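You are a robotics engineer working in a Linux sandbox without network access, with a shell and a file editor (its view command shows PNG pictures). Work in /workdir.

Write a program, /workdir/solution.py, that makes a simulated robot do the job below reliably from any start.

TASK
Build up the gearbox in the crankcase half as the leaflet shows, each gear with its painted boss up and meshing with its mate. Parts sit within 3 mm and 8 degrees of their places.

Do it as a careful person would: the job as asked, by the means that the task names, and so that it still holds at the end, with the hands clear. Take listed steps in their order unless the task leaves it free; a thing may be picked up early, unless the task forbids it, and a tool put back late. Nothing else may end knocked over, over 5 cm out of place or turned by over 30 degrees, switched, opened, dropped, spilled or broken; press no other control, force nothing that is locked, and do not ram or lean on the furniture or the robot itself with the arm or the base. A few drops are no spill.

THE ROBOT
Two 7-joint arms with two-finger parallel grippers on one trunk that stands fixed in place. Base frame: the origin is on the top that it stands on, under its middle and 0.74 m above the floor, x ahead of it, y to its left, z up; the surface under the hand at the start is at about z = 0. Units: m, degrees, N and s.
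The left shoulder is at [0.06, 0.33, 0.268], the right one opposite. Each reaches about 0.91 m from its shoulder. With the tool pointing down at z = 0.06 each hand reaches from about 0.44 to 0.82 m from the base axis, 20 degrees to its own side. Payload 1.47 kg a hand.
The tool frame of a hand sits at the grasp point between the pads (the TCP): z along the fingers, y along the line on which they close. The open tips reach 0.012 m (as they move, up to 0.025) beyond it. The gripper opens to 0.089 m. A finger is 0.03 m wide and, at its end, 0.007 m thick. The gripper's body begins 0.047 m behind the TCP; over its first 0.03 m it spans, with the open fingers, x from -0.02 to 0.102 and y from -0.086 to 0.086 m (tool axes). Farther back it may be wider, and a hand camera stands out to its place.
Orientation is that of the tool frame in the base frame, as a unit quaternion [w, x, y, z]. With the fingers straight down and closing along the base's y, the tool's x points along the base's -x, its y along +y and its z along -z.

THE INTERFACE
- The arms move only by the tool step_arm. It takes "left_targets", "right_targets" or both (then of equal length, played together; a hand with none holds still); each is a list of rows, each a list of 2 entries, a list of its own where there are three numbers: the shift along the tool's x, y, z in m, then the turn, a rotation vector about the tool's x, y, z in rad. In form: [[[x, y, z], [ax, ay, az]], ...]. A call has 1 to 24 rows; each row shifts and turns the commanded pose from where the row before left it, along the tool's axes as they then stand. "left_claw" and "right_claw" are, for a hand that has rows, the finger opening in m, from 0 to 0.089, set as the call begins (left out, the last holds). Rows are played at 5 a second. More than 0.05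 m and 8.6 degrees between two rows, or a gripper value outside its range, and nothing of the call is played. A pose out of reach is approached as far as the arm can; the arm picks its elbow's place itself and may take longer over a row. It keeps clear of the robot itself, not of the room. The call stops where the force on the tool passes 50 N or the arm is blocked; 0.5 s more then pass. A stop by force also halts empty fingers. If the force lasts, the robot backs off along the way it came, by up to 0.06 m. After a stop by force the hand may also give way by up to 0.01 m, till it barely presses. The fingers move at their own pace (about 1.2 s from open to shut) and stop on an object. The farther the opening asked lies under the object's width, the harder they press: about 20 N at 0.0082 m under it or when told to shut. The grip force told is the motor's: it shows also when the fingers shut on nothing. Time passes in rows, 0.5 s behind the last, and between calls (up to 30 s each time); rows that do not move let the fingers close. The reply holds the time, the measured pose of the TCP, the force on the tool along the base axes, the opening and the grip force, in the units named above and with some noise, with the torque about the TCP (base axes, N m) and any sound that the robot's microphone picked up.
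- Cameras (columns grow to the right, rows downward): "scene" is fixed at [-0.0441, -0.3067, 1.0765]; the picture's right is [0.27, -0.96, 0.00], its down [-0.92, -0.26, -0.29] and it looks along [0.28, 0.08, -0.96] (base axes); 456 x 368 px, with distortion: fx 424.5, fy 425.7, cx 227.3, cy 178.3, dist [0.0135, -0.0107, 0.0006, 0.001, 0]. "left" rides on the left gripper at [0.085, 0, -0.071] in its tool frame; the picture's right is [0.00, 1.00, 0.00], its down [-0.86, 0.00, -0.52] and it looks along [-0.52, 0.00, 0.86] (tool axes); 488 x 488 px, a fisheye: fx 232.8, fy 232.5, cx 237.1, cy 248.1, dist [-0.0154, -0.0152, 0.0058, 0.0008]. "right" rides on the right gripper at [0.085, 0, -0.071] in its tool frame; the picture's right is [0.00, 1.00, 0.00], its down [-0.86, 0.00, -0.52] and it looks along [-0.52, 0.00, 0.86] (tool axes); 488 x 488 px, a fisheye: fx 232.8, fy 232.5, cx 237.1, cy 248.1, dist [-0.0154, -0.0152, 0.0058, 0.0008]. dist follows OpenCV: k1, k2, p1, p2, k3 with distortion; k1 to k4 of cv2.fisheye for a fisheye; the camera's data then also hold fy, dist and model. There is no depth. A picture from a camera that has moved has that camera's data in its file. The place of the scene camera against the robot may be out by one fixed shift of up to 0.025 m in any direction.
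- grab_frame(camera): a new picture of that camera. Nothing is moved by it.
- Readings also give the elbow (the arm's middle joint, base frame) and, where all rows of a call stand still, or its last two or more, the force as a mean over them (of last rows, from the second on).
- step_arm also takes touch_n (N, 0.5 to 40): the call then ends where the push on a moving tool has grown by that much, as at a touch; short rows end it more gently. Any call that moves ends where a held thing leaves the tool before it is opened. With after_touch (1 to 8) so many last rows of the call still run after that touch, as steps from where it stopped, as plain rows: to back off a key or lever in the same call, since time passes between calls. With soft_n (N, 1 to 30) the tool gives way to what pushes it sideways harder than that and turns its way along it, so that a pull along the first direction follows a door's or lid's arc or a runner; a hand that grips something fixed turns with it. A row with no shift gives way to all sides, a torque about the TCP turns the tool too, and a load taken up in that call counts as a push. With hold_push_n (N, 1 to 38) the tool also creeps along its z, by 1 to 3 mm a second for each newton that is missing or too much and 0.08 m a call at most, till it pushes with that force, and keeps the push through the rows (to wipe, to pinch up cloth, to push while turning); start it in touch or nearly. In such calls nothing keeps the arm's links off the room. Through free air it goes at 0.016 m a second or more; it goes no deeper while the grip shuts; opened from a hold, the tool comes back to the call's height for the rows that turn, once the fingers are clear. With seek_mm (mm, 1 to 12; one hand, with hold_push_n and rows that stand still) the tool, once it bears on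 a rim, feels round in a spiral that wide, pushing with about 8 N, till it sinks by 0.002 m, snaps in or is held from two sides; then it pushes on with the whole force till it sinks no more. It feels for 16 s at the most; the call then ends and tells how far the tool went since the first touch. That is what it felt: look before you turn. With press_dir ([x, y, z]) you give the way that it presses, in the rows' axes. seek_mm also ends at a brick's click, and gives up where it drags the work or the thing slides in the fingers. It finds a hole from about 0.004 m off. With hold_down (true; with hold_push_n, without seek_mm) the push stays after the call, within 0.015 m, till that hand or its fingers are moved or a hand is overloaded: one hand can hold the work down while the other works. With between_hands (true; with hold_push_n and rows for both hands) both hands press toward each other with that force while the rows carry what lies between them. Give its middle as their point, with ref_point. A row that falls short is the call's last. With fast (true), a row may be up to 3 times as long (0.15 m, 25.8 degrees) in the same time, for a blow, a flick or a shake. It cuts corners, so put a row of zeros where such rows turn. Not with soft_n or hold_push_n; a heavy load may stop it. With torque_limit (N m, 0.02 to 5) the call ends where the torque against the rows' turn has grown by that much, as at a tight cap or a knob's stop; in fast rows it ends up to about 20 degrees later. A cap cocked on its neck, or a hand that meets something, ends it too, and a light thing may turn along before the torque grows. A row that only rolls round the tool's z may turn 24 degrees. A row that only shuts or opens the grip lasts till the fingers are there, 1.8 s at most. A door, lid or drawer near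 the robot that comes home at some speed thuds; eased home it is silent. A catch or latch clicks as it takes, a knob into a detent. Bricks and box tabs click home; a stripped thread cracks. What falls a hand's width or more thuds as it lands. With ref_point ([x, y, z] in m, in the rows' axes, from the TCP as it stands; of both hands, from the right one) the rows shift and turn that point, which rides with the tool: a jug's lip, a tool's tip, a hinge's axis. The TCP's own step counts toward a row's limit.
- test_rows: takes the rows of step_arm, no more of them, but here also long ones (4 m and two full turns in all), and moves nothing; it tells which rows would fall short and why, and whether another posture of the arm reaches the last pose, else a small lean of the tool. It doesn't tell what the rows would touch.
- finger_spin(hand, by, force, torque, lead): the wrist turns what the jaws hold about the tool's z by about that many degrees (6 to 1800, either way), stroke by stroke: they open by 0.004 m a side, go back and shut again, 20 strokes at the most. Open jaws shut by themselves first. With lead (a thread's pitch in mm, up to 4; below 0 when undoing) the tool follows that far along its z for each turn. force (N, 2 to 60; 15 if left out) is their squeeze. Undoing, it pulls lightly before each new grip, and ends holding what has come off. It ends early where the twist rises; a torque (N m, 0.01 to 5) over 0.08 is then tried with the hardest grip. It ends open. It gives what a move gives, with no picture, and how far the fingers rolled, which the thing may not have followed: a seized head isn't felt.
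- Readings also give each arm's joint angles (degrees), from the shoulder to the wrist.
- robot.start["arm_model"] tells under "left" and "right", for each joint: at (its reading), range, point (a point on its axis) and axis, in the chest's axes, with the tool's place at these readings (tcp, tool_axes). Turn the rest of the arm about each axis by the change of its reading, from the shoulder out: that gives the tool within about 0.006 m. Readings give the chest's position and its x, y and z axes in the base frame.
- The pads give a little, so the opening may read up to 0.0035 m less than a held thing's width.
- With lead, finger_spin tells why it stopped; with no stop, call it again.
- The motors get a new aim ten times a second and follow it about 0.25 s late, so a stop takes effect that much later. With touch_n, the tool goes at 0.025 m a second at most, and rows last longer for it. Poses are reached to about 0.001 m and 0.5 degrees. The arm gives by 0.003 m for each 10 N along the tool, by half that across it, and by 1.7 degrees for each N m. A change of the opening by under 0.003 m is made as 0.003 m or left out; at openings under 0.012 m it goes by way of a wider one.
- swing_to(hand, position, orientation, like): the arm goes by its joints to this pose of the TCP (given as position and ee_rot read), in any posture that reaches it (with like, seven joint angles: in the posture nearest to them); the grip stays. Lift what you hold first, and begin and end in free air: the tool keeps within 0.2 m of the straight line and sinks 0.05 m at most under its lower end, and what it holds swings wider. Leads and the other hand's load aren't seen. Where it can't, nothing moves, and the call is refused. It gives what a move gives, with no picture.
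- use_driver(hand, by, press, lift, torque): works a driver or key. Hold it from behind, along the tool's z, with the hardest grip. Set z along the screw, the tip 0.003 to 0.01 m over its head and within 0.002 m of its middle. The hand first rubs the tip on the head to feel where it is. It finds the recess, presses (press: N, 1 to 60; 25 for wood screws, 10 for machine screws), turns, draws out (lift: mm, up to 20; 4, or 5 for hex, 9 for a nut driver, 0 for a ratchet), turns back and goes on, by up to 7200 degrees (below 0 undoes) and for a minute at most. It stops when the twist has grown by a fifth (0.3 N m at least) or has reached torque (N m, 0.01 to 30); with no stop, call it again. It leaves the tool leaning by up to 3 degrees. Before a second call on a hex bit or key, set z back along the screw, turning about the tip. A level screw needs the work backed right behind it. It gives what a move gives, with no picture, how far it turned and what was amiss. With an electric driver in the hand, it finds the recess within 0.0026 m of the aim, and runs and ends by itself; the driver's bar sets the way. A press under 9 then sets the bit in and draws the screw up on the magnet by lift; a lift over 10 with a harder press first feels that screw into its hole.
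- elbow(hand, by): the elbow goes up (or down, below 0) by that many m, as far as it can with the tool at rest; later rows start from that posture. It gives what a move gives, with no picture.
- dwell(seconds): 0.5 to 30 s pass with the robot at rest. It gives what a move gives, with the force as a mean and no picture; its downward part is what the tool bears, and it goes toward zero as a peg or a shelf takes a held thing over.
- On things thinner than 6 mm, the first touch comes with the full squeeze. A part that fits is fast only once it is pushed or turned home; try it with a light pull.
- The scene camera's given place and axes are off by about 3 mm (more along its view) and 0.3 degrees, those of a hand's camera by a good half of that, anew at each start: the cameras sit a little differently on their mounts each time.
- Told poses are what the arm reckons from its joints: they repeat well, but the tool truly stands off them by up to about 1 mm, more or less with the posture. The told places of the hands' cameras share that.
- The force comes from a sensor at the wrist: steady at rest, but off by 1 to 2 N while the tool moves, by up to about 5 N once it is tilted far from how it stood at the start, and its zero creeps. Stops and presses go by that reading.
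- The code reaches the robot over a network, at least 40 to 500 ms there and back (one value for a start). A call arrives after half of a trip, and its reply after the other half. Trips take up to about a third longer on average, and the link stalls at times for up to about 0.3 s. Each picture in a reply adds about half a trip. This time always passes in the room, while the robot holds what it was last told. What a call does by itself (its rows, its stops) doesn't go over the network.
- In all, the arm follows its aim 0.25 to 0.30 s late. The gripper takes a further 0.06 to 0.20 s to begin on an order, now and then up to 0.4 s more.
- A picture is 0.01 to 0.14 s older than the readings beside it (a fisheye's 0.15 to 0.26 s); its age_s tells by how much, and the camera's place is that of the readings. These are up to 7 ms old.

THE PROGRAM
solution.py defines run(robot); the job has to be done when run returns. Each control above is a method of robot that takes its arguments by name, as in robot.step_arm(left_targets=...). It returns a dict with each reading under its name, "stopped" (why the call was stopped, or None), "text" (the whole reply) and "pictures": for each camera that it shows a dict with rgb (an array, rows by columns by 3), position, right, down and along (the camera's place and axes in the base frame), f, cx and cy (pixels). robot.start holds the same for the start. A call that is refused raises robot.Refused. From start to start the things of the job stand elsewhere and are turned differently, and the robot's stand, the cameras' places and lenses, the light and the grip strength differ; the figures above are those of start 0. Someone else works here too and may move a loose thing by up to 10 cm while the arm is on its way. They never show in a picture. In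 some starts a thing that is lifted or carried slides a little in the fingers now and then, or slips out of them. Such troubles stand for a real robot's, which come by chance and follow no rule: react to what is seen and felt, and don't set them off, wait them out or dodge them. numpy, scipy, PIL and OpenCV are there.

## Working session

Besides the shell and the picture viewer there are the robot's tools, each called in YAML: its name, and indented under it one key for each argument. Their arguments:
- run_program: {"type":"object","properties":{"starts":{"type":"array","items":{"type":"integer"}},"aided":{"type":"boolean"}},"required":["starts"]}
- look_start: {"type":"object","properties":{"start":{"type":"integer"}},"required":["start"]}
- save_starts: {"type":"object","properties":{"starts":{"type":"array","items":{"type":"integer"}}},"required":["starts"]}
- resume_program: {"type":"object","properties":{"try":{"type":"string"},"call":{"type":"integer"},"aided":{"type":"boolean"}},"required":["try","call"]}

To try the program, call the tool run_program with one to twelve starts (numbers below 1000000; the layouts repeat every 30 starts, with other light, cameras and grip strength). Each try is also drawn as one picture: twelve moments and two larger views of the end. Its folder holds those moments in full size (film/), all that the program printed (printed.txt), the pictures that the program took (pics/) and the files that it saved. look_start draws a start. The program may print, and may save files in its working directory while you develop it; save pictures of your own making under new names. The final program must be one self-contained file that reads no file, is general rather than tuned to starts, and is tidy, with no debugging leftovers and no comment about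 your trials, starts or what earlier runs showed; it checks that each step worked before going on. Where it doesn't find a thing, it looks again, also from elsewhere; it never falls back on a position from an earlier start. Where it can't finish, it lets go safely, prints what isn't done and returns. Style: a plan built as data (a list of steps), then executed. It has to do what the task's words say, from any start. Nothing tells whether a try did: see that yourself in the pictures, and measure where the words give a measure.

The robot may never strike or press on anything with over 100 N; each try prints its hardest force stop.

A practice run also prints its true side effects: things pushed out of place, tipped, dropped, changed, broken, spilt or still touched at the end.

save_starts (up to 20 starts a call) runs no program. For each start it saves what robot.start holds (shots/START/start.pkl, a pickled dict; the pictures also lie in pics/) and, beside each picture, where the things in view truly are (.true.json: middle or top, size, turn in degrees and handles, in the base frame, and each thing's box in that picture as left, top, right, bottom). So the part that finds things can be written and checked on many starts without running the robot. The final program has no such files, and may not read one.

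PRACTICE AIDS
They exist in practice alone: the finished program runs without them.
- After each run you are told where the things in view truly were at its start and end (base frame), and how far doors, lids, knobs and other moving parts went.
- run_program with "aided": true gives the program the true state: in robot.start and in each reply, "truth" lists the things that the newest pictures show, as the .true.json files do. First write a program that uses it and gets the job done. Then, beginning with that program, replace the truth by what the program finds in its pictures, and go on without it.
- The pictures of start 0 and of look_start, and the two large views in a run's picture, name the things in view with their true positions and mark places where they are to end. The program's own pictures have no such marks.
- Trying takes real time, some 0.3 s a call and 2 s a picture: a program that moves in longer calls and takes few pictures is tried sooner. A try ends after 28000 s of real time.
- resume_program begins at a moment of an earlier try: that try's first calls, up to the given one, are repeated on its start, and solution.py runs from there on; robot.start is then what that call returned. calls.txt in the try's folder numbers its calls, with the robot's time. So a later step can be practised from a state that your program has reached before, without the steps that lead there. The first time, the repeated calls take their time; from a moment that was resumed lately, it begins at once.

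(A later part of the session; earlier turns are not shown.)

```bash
    Step(7, "blue main gear", gear(26, BLUE), MAIN_SEAT, 111, SHAFT_TOP, 4, MAIN_SHAFT),
    Step(7, "blue lay gear", gear(22, BLUE), LAY_SEAT, 111, SHAFT_TOP, 4, LAY_SHAFT),
    Step(8, "main shaft's thrust washer", WASHER, MAIN_SEAT, 127, SHAFT_TOP, 2, MAIN_SHAFT),
    Step(8, "lay shaft's thrust washer", WASHER, LAY_SEAT, 127, SHAFT_TOP, 2, LAY_SHAFT),
    Step(9, "shift drum", DRUM, DRUM_BOSS, 38, 56, 8),
    Step(9, "kick start spindle", SPINDLE, KICK_BOSS, 38, 56, 8),
    Step(10, "far dowel", DOWEL, FAR_LUG, 50, 58, 7),
    Step(10, "near dowel", DOWEL, NEAR_LUG, 50, 58, 7),
    Step(10, "oil strainer", STRAINER, SLOT, 30, 50, 7),
]

# Where each hand looks from, in the case's frame: the TCP and its camera's side. The first three show the case.
SURVEY = {"left": [(-20, -10, 190, -100), (-20, -10, 150, -10), (-20, -10, 190, 70), (-140, 130, 220, 20),
                   (-60, 300, 220, -100), (60, 200, 220, -90), (75, 300, 220, 0), (20, 320, 220, 90)],
          "right": [(-20, -30, 190, 100), (-20, -30, 150, 10), (-20, -30, 190, -70), (-140, -150, 220, 0),
                    (-50, -280, 220, 100), (60, -290, 220, 0), (0, -310, 220, -90)]}
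WORK_AREA = vec(-330, -480, 0), vec(290, 480, 124)
EOF
cat > src/70_job.py <<'EOF'


# ---------------------------------------------------------------- the bench: what is known of it, and moving over it

TALLEST_LOOSE = 120
LOOK_HEIGHT = 215


class Bench:
    """The room and the parts as far as they are known, and the arms that move among them."""

    def __init__(self, robot):
        self.robot = robot
        self.arms = [Arm(robot, side) for side in ("left", "right")]
        self.parts = [Part(step.shape) for step in PLAN]
        self.case = None
        self.room = []

    def solids(self, *but):
        return self.room + [part.solid for part in self.parts if part.pose and part not in but]

    def loose(self, shape=None):
        return [part for part in self.parts if not part.seated and shape in (None, part.shape)]

    def route(self, arm, goal, load=None):
        """Poses that lead up, across as low as is safe, and down to a goal. A load is a part and its pose in the hand."""
        start, points = arm.tool, hand_points(round(arm.gap + PLAY))
        if load:
            points = np.concatenate([points, load[1](load[0].shape.halo)])
        solids = [solid for solid in self.solids(load and load[0]) if solid.high[2] < 300]
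        floor = TALLEST_LOOSE + 12 if norm((goal.at - start.at)[:2]) > 45 else 0
        for top in max(start.at[2], goal.at[2]) + np.arange(0, 300, 15):
            ends = at_height(start, top), at_height(goal, top)
            across = [ends[0]] + arm.sweep_on(*ends)
            passed = [pose for a, b in zip(across, across[1:]) for pose in straight(a, b, 20)]
            if (min(pose(points)[:, 2].min() for pose in passed) > floor
                    and gaps_along(solids, points, passed, 14).min() >= 14):
                break
        return straight(start, ends[0]) + across[1:] + straight(ends[1], goal)

    def travel(self, arm, goal, load=None, opening=None):
        """Brings a hand to a pose in free air, with the other one out of the way."""
        for other in self.arms:
            if other is not arm and norm(other.tool.at - other.rest.at) > 30:
                other.play(other.rows(self.route(other, other.rest)))
        for _ in range(2):
            stopped = arm.play(arm.rows(self.route(arm, goal, load)) + [STILL], opening)
            if stopped:
                raise Setback(f"the {arm.side} arm was stopped: {stopped}")
            if norm(arm.tool.at - goal.at) < 6 and norm(turn_of(arm.tool.axes.T @ goal.axes)) < 4:
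                return
        raise Setback(f"the {arm.side} arm fell short")

    def view_from(self, arm, at, side):
        """A view from the pose nearest to the given one that the arm takes with ease."""
        out = (at - arm.shoulder) * (1, 1, 0)
        at = at + unit(out) * (np.clip(norm(out), 215, 660) - norm(out))
        side = azimuth(out) + np.clip(wrap(side - azimuth(out)), -150, 150)
        tool = upright_tool(at, side)
        while gaps_along(self.room, hand_points(WIDE_OPEN), [tool], 25).min() < 25:
            tool = tool.shifted(10 * unit(self.case.at - tool.at * (1, 1, 0)) + 5 * UP)
        self.travel(arm, tool)
        return arm.look()

    def survey(self):
        """Finds the case, calibrates the hands' cameras on it, and finds the parts."""
        start = self.robot.start["pictures"]
        self.case, _ = spot_case([View(start[arm.side], arm.tool, arm.gap) for arm in self.arms])
        self.room = fixed_solids(self.case) + robot_solids([arm.shoulder for arm in self.arms])
        views = []
        for arm in self.arms:
            taken = [self.survey_view(arm, *stand) for stand in SURVEY[arm.side][:3]]
            arm.mount[6:8] = np.mean([view.tool(CAMERA_IN_TOOL) - view.told.at for view in taken], 0)[:2]
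            self.case, arm.mount, agreement = fit_case(self.case, taken, arm.mount, (2, 0.25), (8, 6, 5, 3, 2, 1.5, 1.5))
            if agreement < 0.5:
                raise Setback("the crankcase is not where it was first seen")
            arm.white = white_of(self.case, [view.mounted(arm.mount) for view in taken])
            views += [view.mounted(arm.mount, arm.white) for view in taken]
            views += [self.survey_view(arm, *stand) for stand in SURVEY[arm.side][3:]]
        hull = self.hull(views)
        self.room = fixed_solids(self.case) + robot_solids([arm.shoulder for arm in self.arms])
        built = [solid for solid in self.room if not solid.plain]
        self.room += [large_thing(self.case, footprint) for footprint in hull.footprints()
                      if gaps_to(built, footprint.mean(0)[None, None] + 5 * UP).min() > 5]
        self.locate(hull, views)

    def survey_view(self, arm, x, y, z, side):
        return self.view_from(arm, self.case(vec(x, y, z)), side + azimuth(self.case.axes[:, 0]))

    def hull(self, views, around=None):
        corners = self.case(corners_of(*WORK_AREA))
        low, high = corners.min(0), corners.max(0)
        if around is not None:
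            low[:2], high[:2] = around[:2] - 200, around[:2] + 200
        return Hull(views, low, high)

    def locate(self, hull, views):
        over_case = Solid(self.case, vec(-90, -140, 0), vec(105, 135, 200), lambda points: outline_distance(points, RIM))
        hull.leave_out([solid for solid in self.room if not solid.plain] + [over_case], 3)
        locate(self.parts, hull, views, self.room)

    def views_round(self, spot, turned=0):
        """Views of a spot from all round."""
        arm = min(self.arms, key=lambda arm: abs(norm((spot - arm.shoulder)[:2]) - 400))
        sides = azimuth(spot - arm.shoulder) + turned + vec(-130, -45, 45, 130)
        return [self.view_from(arm, vec(*spot[:2], LOOK_HEIGHT) + 20 * heading(side), side) for side in sides]

    def search(self):
        """Looks for the parts that are missing: round where each was last, then all over the bench."""
        for part in self.parts:
            if not part.pose and part.last is not None:
                views = self.views_round(part.last)
                self.locate(self.hull(views, part.last), views)
        if not all(part.pose for part in self.parts):
            views = [self.survey_view(arm, *(stand + CHANCE.uniform(-1, 1, 4) * (30, 30, 0, 40) + (0, 0, 30, 0)))
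                     for arm in self.arms for stand in SURVEY[arm.side][2:]]
            self.locate(self.hull(views), views)

    def review(self, view, spot):
        """Checks in a view that the loose parts near a spot are where they were."""
        gone = []
        for part in self.loose():
            if part.pose and norm((part.middle - spot)[:2]) < 160:
                sights = sights_of(part.shape, part.pose, [view], self.solids(part))
                if sights and sights[0].share > 0.6:
                    _, score = jostle(sights, part.pose, (1.5, 1.5, 1, 1, 1, 1), 3)
                    TRACE("review", part, score)
                    if score < min(0.5, part.score - 0.15):
                        gone.append(part)
        for part in gone:
            part.lose(part.middle)
        if gone:
            raise Setback("something has been moved")


# ---------------------------------------------------------------- fitting the parts

ATTEMPTS = 7
AWKWARD, TOO_AWKWARD = 12, 30


def moved_with(tool, before, after, whole=False):
    """The tool's pose when a part goes from one pose to another; a round part's spin does not count."""
    rotation = after.axes @ before.axes.T if whole else swing(before.axis, after.axis)
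    return tool.turned(rotation, before.at).shifted(after.at - before.at)


class Fitter:
    """Carries out the plan's steps."""

    def __init__(self, bench):
        self.bench = bench
        self.carry = None
        self.held = None

    def fit(self, step):
        """Fits one part, with fresh attempts after setbacks. Tells whether it sits."""
        for _ in range(ATTEMPTS):
            try:
                self.let_go()
                if not all(part.pose for part in self.bench.parts):
                    self.bench.search()
                carry, to_seat = self.choose(step)
                TRACE("carry", carry, to_seat)
                self.pick(carry)
                if to_seat:
                    self.insert(step)
                    self.confirm(step, carry)
                    return True
                self.set_down(carry.target, carry.place)
            except Setback as setback:
                print(f"{step.name}: {setback}")
        return False

    def choose(self, step):
        """The next carry: the part to its seat if that can be done; else aside for a better grip, or what is in its way."""
        bench, home = self.bench, step.home(self.bench.case)
        parts = [part for part in bench.loose(step.shape) if part.pose]
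        if not parts:
            raise Setback("it is nowhere to be seen")

        def options(part, targets, bound, *but):
            solids = bench.solids(part, *but)
            return [] if pinned(part, solids) else carries(part, targets, bench.arms, solids, bound)

        def first_in_reach(found):
            return next((carry for carry in sorted(found, key=lambda carry: carry.cost)[:12] if carry.in_reach()), None)

        for bound in AWKWARD, TOO_AWKWARD:
            if carry := first_in_reach([carry for part in parts for carry in options(part, [home], bound)]):
                return carry, True
            for part in parts:
                neighbours = [other for other in bench.loose() if other.pose and other is not part
                              and norm(other.middle - part.middle) < 130]
                for other in sorted(neighbours, key=lambda other: norm(other.middle - part.middle)):
                    if options(part, [home], bound, other) and (
                            carry := first_in_reach(options(other, self.free_places(other), bound))):
                        return carry, False
                if carry := first_in_reach(options(part, self.free_places(part, upright=True), bound)):
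                    return carry, False
        raise Setback("no grip on it is in reach")

    def free_places(self, part, upright=False):
        """A few poses on the board, far from all else, in which a part can be put aside."""
        bench, shape = self.bench, part.shape
        x0, x1, y0, y1, top = WOODEN_BLOCKS[0]
        spots = bench.case(np.stack(np.meshgrid(np.arange(x0 + 50, x1 - 49, 15), np.arange(y0 + 50, y1 - 49, 15),
                                                [top + 4.0]), -1).reshape(-1, 3))
        room = gaps_to([solid for solid in bench.solids() if solid.high[2] > top + 1], spots[:, None], 70).min(1)
        merit = room - 0.1 * norm(spots - bench.case.at) - 0.05 * norm(spots - part.middle)
        places = []
        for _ in range(3):
            spot = spots[merit.argmax()]
            merit[norm(spots - spot) < 120] = -np.inf
            axes = np.eye(3) if upright else part.pose.axes
            places.append(rested(shape, Pose(spot - axes[:, 2] * (1, 1, 0) * shape.height / 2, axes), bench.room, top))
        return places

    def pick(self, carry):
        """Looks at the part from two sides, grips it and lifts it."""
        bench, part, arm, shape = self.bench, carry.part, carry.arm, carry.part.shape
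        side = lean_and_side(carry.pick.axes)[1] - 80 * np.sign(arm.twist(carry.pick))
        height = max(LOOK_HEIGHT - 40, part.solid.high[2] + 110)
        overview = bench.view_from(arm, vec(*part.middle[:2], height), side)
        bench.review(overview, part.middle)
        stand_off = 22 + tip_reach(carry.grip.width) - carry.pick.local(carry.source(shape.skin))[:, 2].min()
        bench.travel(arm, carry.pick.shifted(-stand_off * carry.pick.axis), opening=carry.grip.width + PLAY)
        pose, score = either_way(shape, carry.source, [overview, arm.look()], bench.solids(part))
        TRACE("inspect", part, pose, score)
        if score < min(0.5, part.score - 0.15):
            part.lose(part.middle)
            raise Setback("it is not where it was")
        part.pose, part.score = pose, score
        pick = moved_with(carry.pick, carry.source, pose, not shape.round)
        if norm(pose.at - carry.source.at) > 6 or between(pick.axis, carry.pick.axis) > 7:
            raise Setback("it lies otherwise than it seemed")
        part.mishaps[arm, carry.grip] += 1
        above = pick.shifted(-stand_off * pick.axis)
        arm.settle(pick.shifted((15 - stand_off) * pick.axis))
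        arm.settle(pick, touch_n=5)
        if norm(arm.tool.at - pick.at) > 2.5:
            arm.move(above, 10)
            raise Setback("the fingers met something")
        self.held = arm.tool.inverse() * pose
        arm.play([STILL] * 3, carry.grip.width - PLAY)
        TRACE("closed", arm)
        if abs(arm.gap - carry.grip.width + 0.5) > 2.5:
            arm.play([STILL] * 3, max(arm.gap, carry.grip.width) + PLAY)
            arm.move(above, 10)
            part.lose(part.middle)
            raise Setback("the fingers did not close on it")
        self.carry = carry
        self.held = centred(shape, self.held, carry.grip)
        stopped = arm.move(arm.tool.shifted(25 * UP), 5, touch_n=10)
        self.check_grip()
        if stopped:
            raise Setback("it is caught on something")

    def check_grip(self):
        carry = self.carry
        if carry.arm.gap < carry.grip.width - 4.5:
            self.carry = None
            carry.part.lose(carry.arm.tool.at)
            raise Setback("it slipped out of the fingers")

    def bring(self, goal):
        try:
            self.bench.travel(self.carry.arm, goal, (self.carry.part, self.held))
        finally:
            self.check_grip()

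    def placing(self, target, place):
        """The tool's pose, near a planned one, that brings the part as it lies in the fingers to a target."""
        return moved_with(place, place * self.held, target)

    def see_held(self, view):
        """Measures how the part lies in the fingers, as it may have slid."""
        shape, tool = self.carry.part.shape, view.tool
        pose = tool * self.held
        sights = [Sight(shape, pose, view, [])]
        pose, agreement = fit_pose(sights, pose, (1, 0.3, 1.5, 0.5, 2, 0.1), axes=tool.axes)
        TRACE("held", view, self.held, tool.inverse() * pose, agreement, rate(sights, [pose])[0])
        self.held = tool.inverse() * pose

    def see_mouth(self, step, view):
        """The part's pose at home and where it enters its seat, as a view from close by shows them."""
        bench, arm = self.bench, self.carry.arm
        case, _, agreement = fit_case(bench.case, [view], arm.mount, (0.01, 0.001), (2, 1.5, 1.5))
        home = step.home(case if agreement > 0.1 and norm(case.at - bench.case.at) < 3 else bench.case)
        mouth = at_height(home, step.mouth)
        for shaft in bench.parts:
            if shaft.shape is step.shaft:
                sights = [Sight(shaft.shape, shaft.pose, view, bench.solids(shaft, self.carry.part) + [self.load()])]
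                pose, fits = fit_pose(sights, shaft.pose, (1, 1, 0.01, 1, 1, 0.01))
                TRACE("tip", pose.along(shaft.shape.height) - mouth.at, fits)
                mouth = Pose(vec(*pose.along(shaft.shape.height)[:2], step.mouth), home.axes)
        TRACE("case", case.at - bench.case.at, agreement)
        return home, mouth

    def load(self):
        return Part(self.carry.part.shape, self.carry.arm.tool * self.held).solid

    def insert(self, step):
        """Brings the part over its seat, aims by sight, and lowers it by feel."""
        carry, arm = self.carry, self.carry.arm
        for _ in range(3):
            over = self.placing(at_height(carry.target, step.mouth + 20), carry.place)
            self.bring(over.shifted(-30 * unit(over.axes[:, 0] * (1, 1, 0))))
            view = arm.look()
            self.see_held(view)
            home, mouth = self.see_mouth(step, view)
            arm.move(self.placing(mouth.shifted(20 * UP), carry.place))
            arm.settle(self.placing(mouth.shifted(4 * UP), carry.place))
            self.check_grip()
            if self.lower(step, mouth, home):
                carry.part.pose = home
                return self.release()
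            self.check_grip()
            arm.move(at_height(arm.tool, over.at[2]), 5, touch_n=15)
        raise Setback("it does not go in")

    def lower(self, step, mouth, home):
        """Lowers the part till it bears; feels for the hole on a rim, and turns a gear till its teeth mesh."""
        arm, place = self.carry.arm, self.carry.place

        def left():
            self.check_grip()
            return (arm.tool * self.held).at[2] - step.foot

        depth = step.mouth - step.foot
        way = straight(arm.tool, self.placing(mouth.shifted(-min(6, depth) * UP), place), 4)
        way += straight(way[-1], self.placing(home.shifted(-2 * UP), place), 5)
        arm.play(arm.rows(way), touch_n=3)
        TRACE("down", arm, left())
        if left() > depth - 3:
            arm.press(5, seek_mm=3)
            TRACE("seek", arm, left())
            if left() > depth - 2:
                return False
        if left() > 10:
            arm.move(arm.tool.shifted(-(left() + 2) * UP), 5, touch_n=6)
            TRACE("on", arm, left())
        for sense in (1, -1, -1, 1) if step.shaft and step.shape.teeth else ():
            if left() > 3:
                arm.press(3, [[[0, 0, 0], [0, 0, np.radians(2 * sense)]]] * 12)
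                TRACE("twist", arm, left())
        arm.press(step.push)
        TRACE("push", arm, left())
        return left() < min(4, depth / 2)

    def release(self):
        """Opens the fingers and draws them off the part."""
        arm, part, tool = self.carry.arm, self.carry.part, self.carry.arm.tool
        arm.play([STILL] * 3, self.carry.grip.width + PLAY)
        self.carry = None
        away = 15 + tip_reach(arm.gap) - tool.local(part.pose(part.shape.skin))[:, 2].min()
        arm.move(arm.tool.shifted(-away * tool.axis), 10)

    def confirm(self, step, carry):
        """Checks by sight that the part sits at home."""
        bench, part, arm = self.bench, carry.part, carry.arm
        home = part.pose
        arm.move(arm.tool.shifted(max(25, step.mouth + 50 - arm.tool.at[2]) * UP))
        view = arm.look()
        pose, score = polished(part.shape, home, [view], bench.solids(part), vec(0.3, 0.3, 2.5, 1, 1, 0.3))
        TRACE("confirm", view, part, pose.at - home.at, between(pose.axis, UP), score)
        part.seated = True

    def set_down(self, target, place):
        """Puts the part down on the board."""
        carry, arm = self.carry, self.carry.arm
        self.bring(self.placing(target.shifted(20 * UP), place))
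        self.see_held(arm.look())
        arm.settle(self.placing(target.shifted(5 * UP), place))
        arm.move(self.placing(target.shifted(-4 * UP), place), 1.5, touch_n=2)
        self.check_grip()
        carry.part.pose = target
        carry.part.mishaps.clear()
        self.release()

    def let_go(self):
        """Puts aside what a hand still holds after a setback."""
        if carry := self.carry:
            self.check_grip()
            part, solids = carry.part, self.bench.solids(carry.part)
            places = [(*best_tool(carry.arm, part.shape, carry.grip, target, solids, TOO_AWKWARD), target)
                      for target in self.free_places(part, upright=True)]
            place, cost, target = min(places, key=lambda choice: choice[1])
            self.set_down(*((target, place) if cost < TOO_AWKWARD else (carry.source, carry.pick)))


def centred(shape, held, grip):
    """A part's pose in the tool's frame once the closing fingers have squared it up between them."""
    pinch = held.along(np.clip(grip.height, 0, shape.height))
    held = held.turned(swing(held.axis, unit(held.axis * (1, 0, 1))), pinch)
    return held.shifted(-pinch[1] * NORTH)


def run(robot):
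    bench = Bench(robot)
    fitter, undone = Fitter(bench), list(PLAN)
    try:
        bench.survey()
        while undone and fitter.fit(undone[0]):
            undone.pop(0)
        fitter.let_go()
        for arm in bench.arms:
            bench.travel(arm, arm.rest)
    except Setback as setback:
        print(setback)
    print("Not done: " + ", ".join(step.name for step in undone) if undone else "The gearbox is built up.")


def TRACE(*args):
    pass
EOF
python - <<'EOF'
def sub(p,*pairs):
    p='/workdir/src/'+p;s=open(p).read()
    for a,b in pairs:
        assert a in s,(p,a);s=s.replace(a,b)
    open(p,'w').write(s)
sub('00_head.py',("import dataclass, field","import dataclass, field, replace"),("import cached_property","import cache, cached_property"))
sub('10_view.py',("def __init__(self, picture, tool, gap, white=(1, 1, 1)):","def __init__(self, picture, tool, gap):"),
('''        self.rgb = np.asarray(picture["rgb"])[..., :3].astype(np.float32) / np.float32(white)
        self.smooth = cv2.GaussianBlur(self.rgb, (0, 0), 0.6)
''','''        self.smooth = cv2.GaussianBlur(np.asarray(picture["rgb"])[..., :3].astype(np.float32), (0, 0), 0.6)
'''),("self.rgb.shape[:2]","self.smooth.shape[:2]"),
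('''    def mounted(self, mount):
        """This view corrected by a mount: shift and turn in the camera's axes, then a shift in the base's."""
        view = copy.copy(self)
''','''    def mounted(self, mount, white=1):
        """This view corrected for a colour cast and a mount: shift and turn in its own axes, shift in the base's."""
        view = copy.copy(self)
        view.smooth = self.smooth / np.float32(white)
'''))
s=open('/workdir/src/10_view.py').read();s=s[:s.index("    def ray(self")].rstrip()+'\n';open('/workdir/src/10_view.py','w').write(s)
sub('34_sight.py',("def fit_pose(sights, pose, spread, reaches=(3, 2, 1.5, 1.5)):","def fit_pose(sights, pose, spread, reaches=(3, 2, 1.5, 1.5), axes=np.eye(3)):"),
("    stiffness, strain = np.diag(vec(*spread) ** -2), np.zeros(6)\n","    springs = np.kron(np.eye(2), axes) / spread\n    stiffness, strain = springs @ springs.T, np.zeros(6)\n"))
sub('35_find.py',("def rested(shape, pose, solids):","def rested(shape, pose, solids, level=None):"),
("    return pose.shifted((min(levels, key=lambda level: abs(level - low)) - low) * UP)","    return pose.shifted(((level or min(levels, key=lambda level: abs(level - low))) - low) * UP)"),
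('''    seated: bool = False
''','''    score: float = 0.0
    last: np.ndarray = None
    seated: bool = False
    mishaps: Counter = field(default_factory=Counter)

    def lose(self, near):
        self.pose, self.last = None, near
        self.mishaps.clear()
'''))
EOF
cat > x_trace.py <<'EOF'


# ======== dev tracing
import pickle as _pk, time as _tm, sys as _sys
np.set_printoptions(precision=2,suppress=True,linewidth=200)
_NAMES={s.shape:s.name.split("'s ")[-1].replace('far ','').replace('near ','') for s in PLAN}
class _Rec:
    def __init__(s,r):s.r=r;s.start=r.start;s.Refused=r.Refused;s.log=[];s.t=0;s.truth=None
    def __getattr__(s,n):
        f=getattr(s.r,n)
        def g(**k):
            r=f(**k);s.t=r.get('time_s',s.t)
            if n=='grab_frame':s.truth=r.get('truth')
            s.log.append((n,k,{a:b for a,b in r.items() if a!='truth' or n=='grab_frame'}))
            if r.get('stopped') and 'as much as was asked' not in r['stopped']:print('    !',len(s.log),r['stopped'][:150])
            if n=='test_rows' and 'short' in r['text']:print('    test:',r['text'][:230])
            snd=[l for l in r.get('text','').split('\n') if 'sound' in l or 'heard' in l or 'microphone' in l]
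            if snd:print('    snd',len(s.log),snd[0][:100])
            return r
        return g
def _true(shape,near):
    key=_NAMES[shape].split();c=[t for t in (_R.truth or []) if all(k in t['name'] for k in key)]
    if not c:return ''
    t=min(c,key=lambda t:norm(1000*vec(*t['centre'])-near));return f"true d{near-1000*vec(*t['centre'])} tilt {t['tilt']} foot {1000*t['foot_top_z'][0]:.0f}"
def TRACE(tag,*a):
    h=f'  [{len(_R.log)} t{_R.t:.0f}] {tag}'
    if tag=='carry':
        c=a[0];print(f"== {h} {_NAMES[c.part.shape]} {'seat' if a[1] else 'ASIDE '+str(c.target.at)} {c.arm.side} cost {c.cost:.1f} grip {c.grip.height},{c.grip.tilt},{c.grip.camera_up} at {c.part.middle.round()} tilt {between(c.source.axis,UP):.0f} twist {c.arm.twist(c.pick):.0f}>{c.arm.twist(c.place):.0f}")
    elif tag=='review':
        if a[1]<.55:print(h,_NAMES[a[0].shape],f'{a[1]:.2f}/{a[0].score:.2f}')
    elif tag=='inspect':p,q,sc=a;m=q.along(p.shape.height/2);print(h,m-p.middle,f'tilt {between(q.axis,UP):.1f} score {sc:.2f}',_true(p.shape,m))
    elif tag=='closed':print(h,f"gap {a[0].gap:.1f} force {a[0].read('finger_force')}")
    elif tag=='held':v,a0,a1,ag,sc=a[:5];sh=_F.carry.part.shape;print(h,a0.along(sh.height/2),'>',a1.along(sh.height/2)-a0.along(sh.height/2),f'tilt {between(a0.axis,a1.axis):.1f} agr {ag:.2f} sc {sc:.2f}',_true(sh,(v.tool*a1).along(sh.height/2)),*a[5:])
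    elif tag in('down','seek','on','twist','push'):print(h,f'left {a[1]:.1f}',a[0].read('contact_force'),(a[0].tool*_F.held).at[:2]-_F.carry.target.at[:2])
    elif tag=='confirm':v,p,d,t,sc=a;print(h,d,f'tilt {t:.1f} sc {sc:.2f}',_true(p.shape,p.middle))
    else:print(h,*[np.round(x,2) if isinstance(x,(float,np.ndarray)) else x for x in a])
_run=run;_Fi=Fitter.__init__
def _init(s,b):
    global _F;_F=s;_Fi(s,b)
Fitter.__init__=_init
_loc=Bench.locate
def _locate(s,h,v):
    was=[p for p in s.parts if not p.pose];_loc(s,h,v)
    print(f'  [{len(_R.log)}] locate','; '.join(f"{_NAMES[p.shape]} {p.score:.2f}"+(f" {p.middle.round()} t{between(p.pose.axis,UP):.0f}" if len(was)<5 else '') if p.pose else 'MISSING '+_NAMES[p.shape] for p in was))
Bench.locate=_locate
def run(robot):
    global _R;_R=_Rec(robot);t=_tm.process_time()
    try:_run(_R)
    finally:
        print('calls',len(_R.log),'sim',_R.t,'cpu',round(_tm.process_time()-t))
        if not getattr(robot,'replay',0):_pk.dump((robot.start,_R.log),open('log.pkl','wb'))
EOF
python - <<'EOF'
s=open('/workdir/dv.py').read()
s=s.replace("v.side=e['side'];v.tag=e['tag'];v.truth=e['truth'];V.append(v)","v.rgb=np.float32(e['pic']['rgb']);v.side=e['side'];v.tag=e['tag'];v.truth=e['truth'];V.append(v)")
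s=s.replace("cv2.remap(v.rgb,","cv2.remap(getattr(v,'rgb',v.smooth),")
s=s[:s.index("SH={")]+'''SH={'shaft bearing':BEARING,'main shaft':MAIN_SHAFT,'lay shaft':LAY_SHAFT,'thrust washer':WASHER,'shift drum':DRUM,'kick start spindle':SPINDLE,'oil strainer':STRAINER}
SH.update({s.name.replace(' ',' marked ',1):s.shape for s in PLAN if 'gear' in s.name})
'''+s[s.index("def runlog"):]
open('/workdir/dv.py','w').write(s)
EOF
cat > t_plan.py <<'EOF'
from dv import *
SH['dowel']=DOWEL
LOC=pickle.load(open('loc.pkl','rb'))
class Fake:
    def __init__(s,k):s.start=pickle.load(open(f'shots/{k}/start.pkl','rb'))
    def test_rows(s,**k):assert len(list(k.values())[0])<=24;return {}
NM={sh:n for n,sh in SH.items()}
def work(s):
    t0=time.time();b=Bench(Fake(s));V,c=survey(s);b.case=c;H=b.hull(V);b.room=fixed_solids(c)+robot_solids([a.shoulder for a in b.arms]);built=[x for x in b.room if not x.plain]
    b.room+=[large_thing(c,f) for f in H.footprints() if gaps_to(built,f.mean(0)[None,None]+5*UP).min()>5]
    b.parts=[Part(SH[n],Pose(*p) if p else Pose(c.at+[122.05,174.36,18.18],swing(UP,unit(vec(.75,.04,.65))))) for n,p in LOC[s]]
    F=Fitter(b);o=[];arms=''
    for st in PLAN:
        for k in range(4):
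            try:cy,seat=F.choose(st)
            except Setback as e:o.append(f'FAIL {st.name}');p=b.loose(st.shape)[0];p.pose=st.home(c);p.seated=True;break
            arms+=cy.arm.side[0]
            if not seat or cy.cost>6 or cy.grip.tilt:o.append(f"{st.name}{'' if seat else ' ASIDE '+NM[cy.part.shape]+str((cy.target.at-c.at).round()[:2])} {cy.arm.side[0]} {cy.cost:.1f} t{cy.grip.tilt}{'u'*cy.grip.camera_up}")
            cy.part.pose=cy.target;cy.part.seated=seat
            if seat:break
    return f'{s} {time.time()-t0:.0f}s {arms} '+'; '.join(o)
if __name__=='__main__':
    from multiprocessing import Pool
    for r in Pool(2).map(work,list(map(int,sys.argv[1:])) or range(30),1):print(r)
EOF
export OMP_NUM_THREADS=1 OPENBLAS_NUM_THREADS=1; time python t_plan.py 0 24
```

```text
0 11s rrrrrrrrrrrrrrr lay shaft's bearing ASIDE shaft bearing[-131.  133.] r 6.6 t15; FAIL main shaft; FAIL lay shaft; FAIL kick start spindle; near dowel r 7.4 t30; FAIL oil strainer
24 10s lrllrlrlrllllll FAIL main shaft; FAIL lay shaft; lay shaft's thrust washer ASIDE kick start spindle[  5. 313.] l 0.1 t0; FAIL near dowel; FAIL oil strainer
real	0m16.760s
user	0m25.132s
sys	0m0.821s
```

```bash
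cd /workdir; ls; ls src; wc -l src/*; cat build.sh; cat src/00_head.py src/05_hand.py src/10_view.py
```

```text
__pycache__
ba.py
ba1.py
bk.sh
build.sh
cal.pkl
cam.py
d3.py
dev_collect.py
devlib.py
dv.py
find.pkl
loc.pkl
mont.py
old
pics
runs
shots
solution.py
src
start0
t24.pkl
t_c.py
t_case.py
t_col.py
t_dim.py
t_find.py
t_find_show.py
t_fix.py
t_fix2.py
t_fix3.py
t_h.py
t_lay.py
t_loc.py
t_ov.py
t_plan.py
t_rank.py
t_terms.py
truth.py
v
x_phys.py
x_phys2.py
x_trace.py
00_head.py
05_hand.py
10_view.py
20_fit.py
25_case.py
30_shapes.py
32_room.py
34_sight.py
35_find.py
40_arm.py
50_grips.py
60_plan.py
70_job.py
  131 src/00_head.py
   28 src/05_hand.py
   87 src/10_view.py
   85 src/20_fit.py
  105 src/25_case.py
  129 src/30_shapes.py
   89 src/32_room.py
  116 src/34_sight.py
  205 src/35_find.py
  113 src/40_arm.py
  121 src/50_grips.py
   51 src/60_plan.py
  415 src/70_job.py
 1675 total
#!/bin/bash
cd /workdir; cat src/*.py "$@" > solution.py; python -m py_compile solution.py
"""Builds up the gearbox in the crankcase half, step by step as the leaflet shows.

Lengths are in mm and angles in degrees; places are in the robot's base frame unless said otherwise.
"""
import copy
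import itertools
from collections import Counter
from dataclasses import dataclass, field, replace
from functools import cache, cached_property

import cv2
import numpy as np
from scipy import ndimage
from scipy.spatial.transform import Rotation

EAST, NORTH, UP = np.eye(3)


class Setback(Exception):
    """A step went wrong in a way that another attempt may mend."""


# ---------------------------------------------------------------- geometry

def vec(*values):
    return np.array(values, float)


def norm(v):
    return np.sqrt(np.einsum("...i,...i", v, v))


def unit(v):
    return v / (norm(v)[..., None] + 1e-12)


def wrap(angle):
    return (angle + 180) % 360 - 180


def azimuth(v):
    return np.degrees(np.arctan2(v[1], v[0]))


def heading(angle):
    return np.stack([np.cos(np.radians(angle)), np.sin(np.radians(angle)), 0 * angle], -1)


def between(a, b):
    return np.degrees(np.arccos(np.clip(a @ b, -1, 1)))


def turn(axis, angle=1.0):
    """The rotation about an axis by an angle, which the axis' length multiplies."""
    return Rotation.from_rotvec(np.radians(angle) * axis).as_matrix()


def turn_of(rotation):
    return Rotation.from_matrix(rotation).as_rotvec(degrees=True)


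def swing(a, b):
    """The least rotation that takes one direction into another."""
    across = np.cross(a, b)
    if norm(across) < 1e-9:
        across = np.cross(a, EAST if abs(a[0]) < 0.9 else NORTH)
    return turn(unit(across), between(a, b))


def box_distance(points, low, high):
    beyond = np.maximum(low - points, points - high)
    return norm(np.maximum(beyond, 0)) + np.minimum(beyond.max(-1), 0)


def outline_distance(points, outline):
    """How far points lie outside an outline that runs clockwise, seen from above."""
    flat, sides = points[..., None, :2] - outline, np.roll(outline, -1, 0) - outline
    share = np.clip((flat * sides).sum(-1) / (sides ** 2).sum(-1), 0, 1)
    across = flat - share[..., None] * sides
    nearest = norm(across).argmin(-1)[..., None]
    outward = across[..., 1] * sides[:, 0] - across[..., 0] * sides[:, 1]
    return np.take_along_axis(norm(across) * np.sign(outward), nearest, -1)[..., 0]


def corners_of(low, high):
    return np.array(list(itertools.product(*zip(low, high))))


@dataclass(eq=False)
class Pose:
    """A frame: its origin and its axes as columns."""
    at: np.ndarray
    axes: np.ndarray = field(default_factory=lambda: np.eye(3))

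    @property
    def axis(self):
        return self.axes[:, 2]

    def __call__(self, points):
        return points @ self.axes.T + self.at

    def __mul__(self, other):
        return Pose(self(other.at), self.axes @ other.axes)

    def local(self, points):
        return (points - self.at) @ self.axes

    def inverse(self):
        return Pose(-self.at @ self.axes, self.axes.T)

    def shifted(self, by):
        return Pose(self.at + by, self.axes)

    def turned(self, rotation, about):
        return Pose(about + rotation @ (self.at - about), rotation @ self.axes)

    def along(self, height):
        return self.at + height * self.axis


def upright_tool(at, camera_side):
    """The tool pointing down, with its camera standing out toward an azimuth."""
    return Pose(np.asarray(at, float), turn(UP, camera_side) @ np.diag([1.0, -1.0, -1.0]))


def lean_and_side(axes):
    """Splits a tool's orientation into its lean (a rotation vector) and its camera's azimuth."""
    lean = swing(-UP, axes[:, 2])
    return turn_of(lean), azimuth(lean.T @ axes[:, 0])




# ---------------------------------------------------------------- the gripper's shape

WIDE_OPEN = 89.0
CAMERA_BOXES = 2


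def tip_reach(opening):
    """How far the finger tips stand beyond the TCP: they swing on links."""
    return np.sqrt(55 ** 2 - (opening / 2 - 9) ** 2) - 29.7


def hand_boxes(opening):
    """The gripper as boxes in the tool's frame: the fingers first, the camera and its bracket last."""
    half, tip = opening / 2, tip_reach(opening)
    finger = [((-15, half, tip - 12), (15, half + 7.5, tip)),
              ((-15, half, tip - 45), (15, half + 13, tip - 12)),
              ((-9, half + 3, tip - 68), (9, half + 35, tip - 42)),
              ((-9, 20, -100), (9, max(64, half + 43), tip - 60))]
    boxes = [box for (x0, y0, z0), (x1, y1, z1) in finger
             for box in (((x0, y0, z0), (x1, y1, z1)), ((x0, -y1, z0), (x1, -y0, z1)))]
    boxes += [((-21, -52, -80), (30, 52, -47)),
              ((-40, -52, -230), (40, 52, -80)),
              ((-60, -15, -127), (-30, 15, -78)),
              ((35, -12, -125), (90, 12, -90)),
              ((70, -14, -104), (108, 14, -62))]
    return np.array(boxes, float)
# ---------------------------------------------------------------- cameras

CAMERA_IN_TOOL = vec(85, 0, -70.5)

# Each tint covers a stretch of the plane of log(red / green) and log(blue / green). The last two are background.
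GREY, RED, YELLOW, BLUE, ORANGE, BACKGROUND = range(6)
TINT_STRETCHES = np.array([((0, 0.06), (0.05, -0.05)), ((0.42, -0.03), (1.2, -0.1)), ((0.1, -0.46), (0.2, -1.5)),
                           ((-0.07, 0.28), (-0.6, 0.75)), ((0.26, -0.12), (0.55, -0.42)),
                           ((0.17, -0.24), (0.26, -0.32)), ((-0.16, -0.11), (-0.35, -0.2))], np.float32)
TINT_WIDTHS = np.float32([0.08, 0.06, 0.06, 0.06, 0.04, 0.035, 0.035])
# How much each tint seen (columns) speaks for the one expected (rows). Bare steel may mirror wood or brass.
TINT_SUPPORT = np.float32([(1, -1, -0.4, -1, 0.2, 0.2), (0, 1, -1, -1, 0.5, 0), (0, -1, 1, -1, 0, 0.1),
                           (0, -1, -1, 1, -1, 0), (0, 0.5, -0.5, -1, 1, 0.1), (0, 0, 0, 0, 0.2, 1)])


class View:
    """A picture of a hand's fisheye camera, with the place from which it was taken."""

    def __init__(self, picture, tool, gap):
        self.smooth = cv2.GaussianBlur(np.asarray(picture["rgb"])[..., :3].astype(np.float32), (0, 0), 0.6)
        axes = np.array([picture["right"], picture["down"], picture["along"]], float).T
        self.told = Pose(1000 * np.array(picture["position"], float), Rotation.from_matrix(axes).as_matrix())
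        self.pose = self.told
        self.focal = vec(picture["f"], picture["fy"])
        self.centre = vec(picture["cx"], picture["cy"])
        self.lens = [float(k) for k in picture["dist"]]
        self.tool = tool
        self.gap = gap
        self.free = self.free_pixels()

    def free_pixels(self):
        """Where the picture shows the room rather than the lens' rim or the hand itself."""
        free = np.zeros(self.smooth.shape[:2], np.uint8)
        cv2.circle(free, tuple(self.centre.astype(int).tolist()), int(1.07 * self.focal[0]), 1, -1)
        for low, high in hand_boxes(self.gap)[:-CAMERA_BOXES]:
            corners = self.tool(corners_of(low, high))
            cv2.fillConvexPoly(free, cv2.convexHull(self.project(corners).astype(np.int32)), 0)
        return cv2.erode(free, np.ones((3, 3), np.uint8), borderValue=0) > 0

    @cached_property
    def tints(self):
        """For each pixel, how likely it is to be of each tint."""
        logs = np.log(self.smooth + 4)
        chroma = (logs[..., ::2] - logs[..., 1:2])[..., None, :] - TINT_STRETCHES[:, 0]
        run = TINT_STRETCHES[:, 1] - TINT_STRETCHES[:, 0]
        share = np.clip((chroma * run).sum(-1) / (run ** 2).sum(-1), 0, 1)
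        likeness = (1 + (norm(chroma - share[..., None] * run) / TINT_WIDTHS) ** 2) ** -2
        likeness[..., BACKGROUND] += likeness[..., -1]
        return likeness[..., :-1] / likeness[..., :-1].sum(-1, keepdims=True)

    @cached_property
    def grain(self):
        """For each pixel, the doubled angle across its edge, as a vector that is the longer the clearer the edge."""
        down, right = np.gradient(np.sqrt(self.smooth), axis=(0, 1))
        doubled = np.stack([(right ** 2 - down ** 2).mean(2), (2 * right * down).mean(2)], -1)
        energy = (right ** 2 + down ** 2).mean(2)
        return doubled / (0.6 * energy + 0.4 * cv2.dilate(energy, np.ones((5, 5), np.uint8)) + 0.02)[..., None]

    @cached_property
    def broad_grain(self):
        return 1.4 * cv2.GaussianBlur(self.grain, (0, 0), 2)

    def cells(self, pixels):
        """The rows and columns of the nearest pixels."""
        whole = np.clip(pixels + 0.5, 0, len(self.free) - 1).astype(np.intp)
        return whole[..., 1], whole[..., 0]

    def shows(self, pixels):
        return self.free[self.cells(pixels)]

    def mounted(self, mount, white=1):
        """This view corrected for a colour cast and a mount: shift and turn in its own axes, shift in the base's."""
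        view = copy.copy(self)
        view.smooth = self.smooth / np.float32(white)
        view.pose = (self.told * Pose(mount[:3], turn(mount[3:6]))).shifted(mount[6:])
        return view

    def stretch(self, angle):
        square = angle * angle
        k1, k2, k3, k4 = self.lens
        return 1 + square * (k1 + square * (k2 + square * (k3 + square * k4)))

    def project(self, points):
        local = self.pose.local(points)
        off_axis = np.hypot(local[..., 0], local[..., 1]) + 1e-9
        angle = np.minimum(np.arctan2(off_axis, local[..., 2]), 1.5)
        return self.centre + self.focal * local[..., :2] * (angle * self.stretch(angle) / off_axis)[..., None]
```

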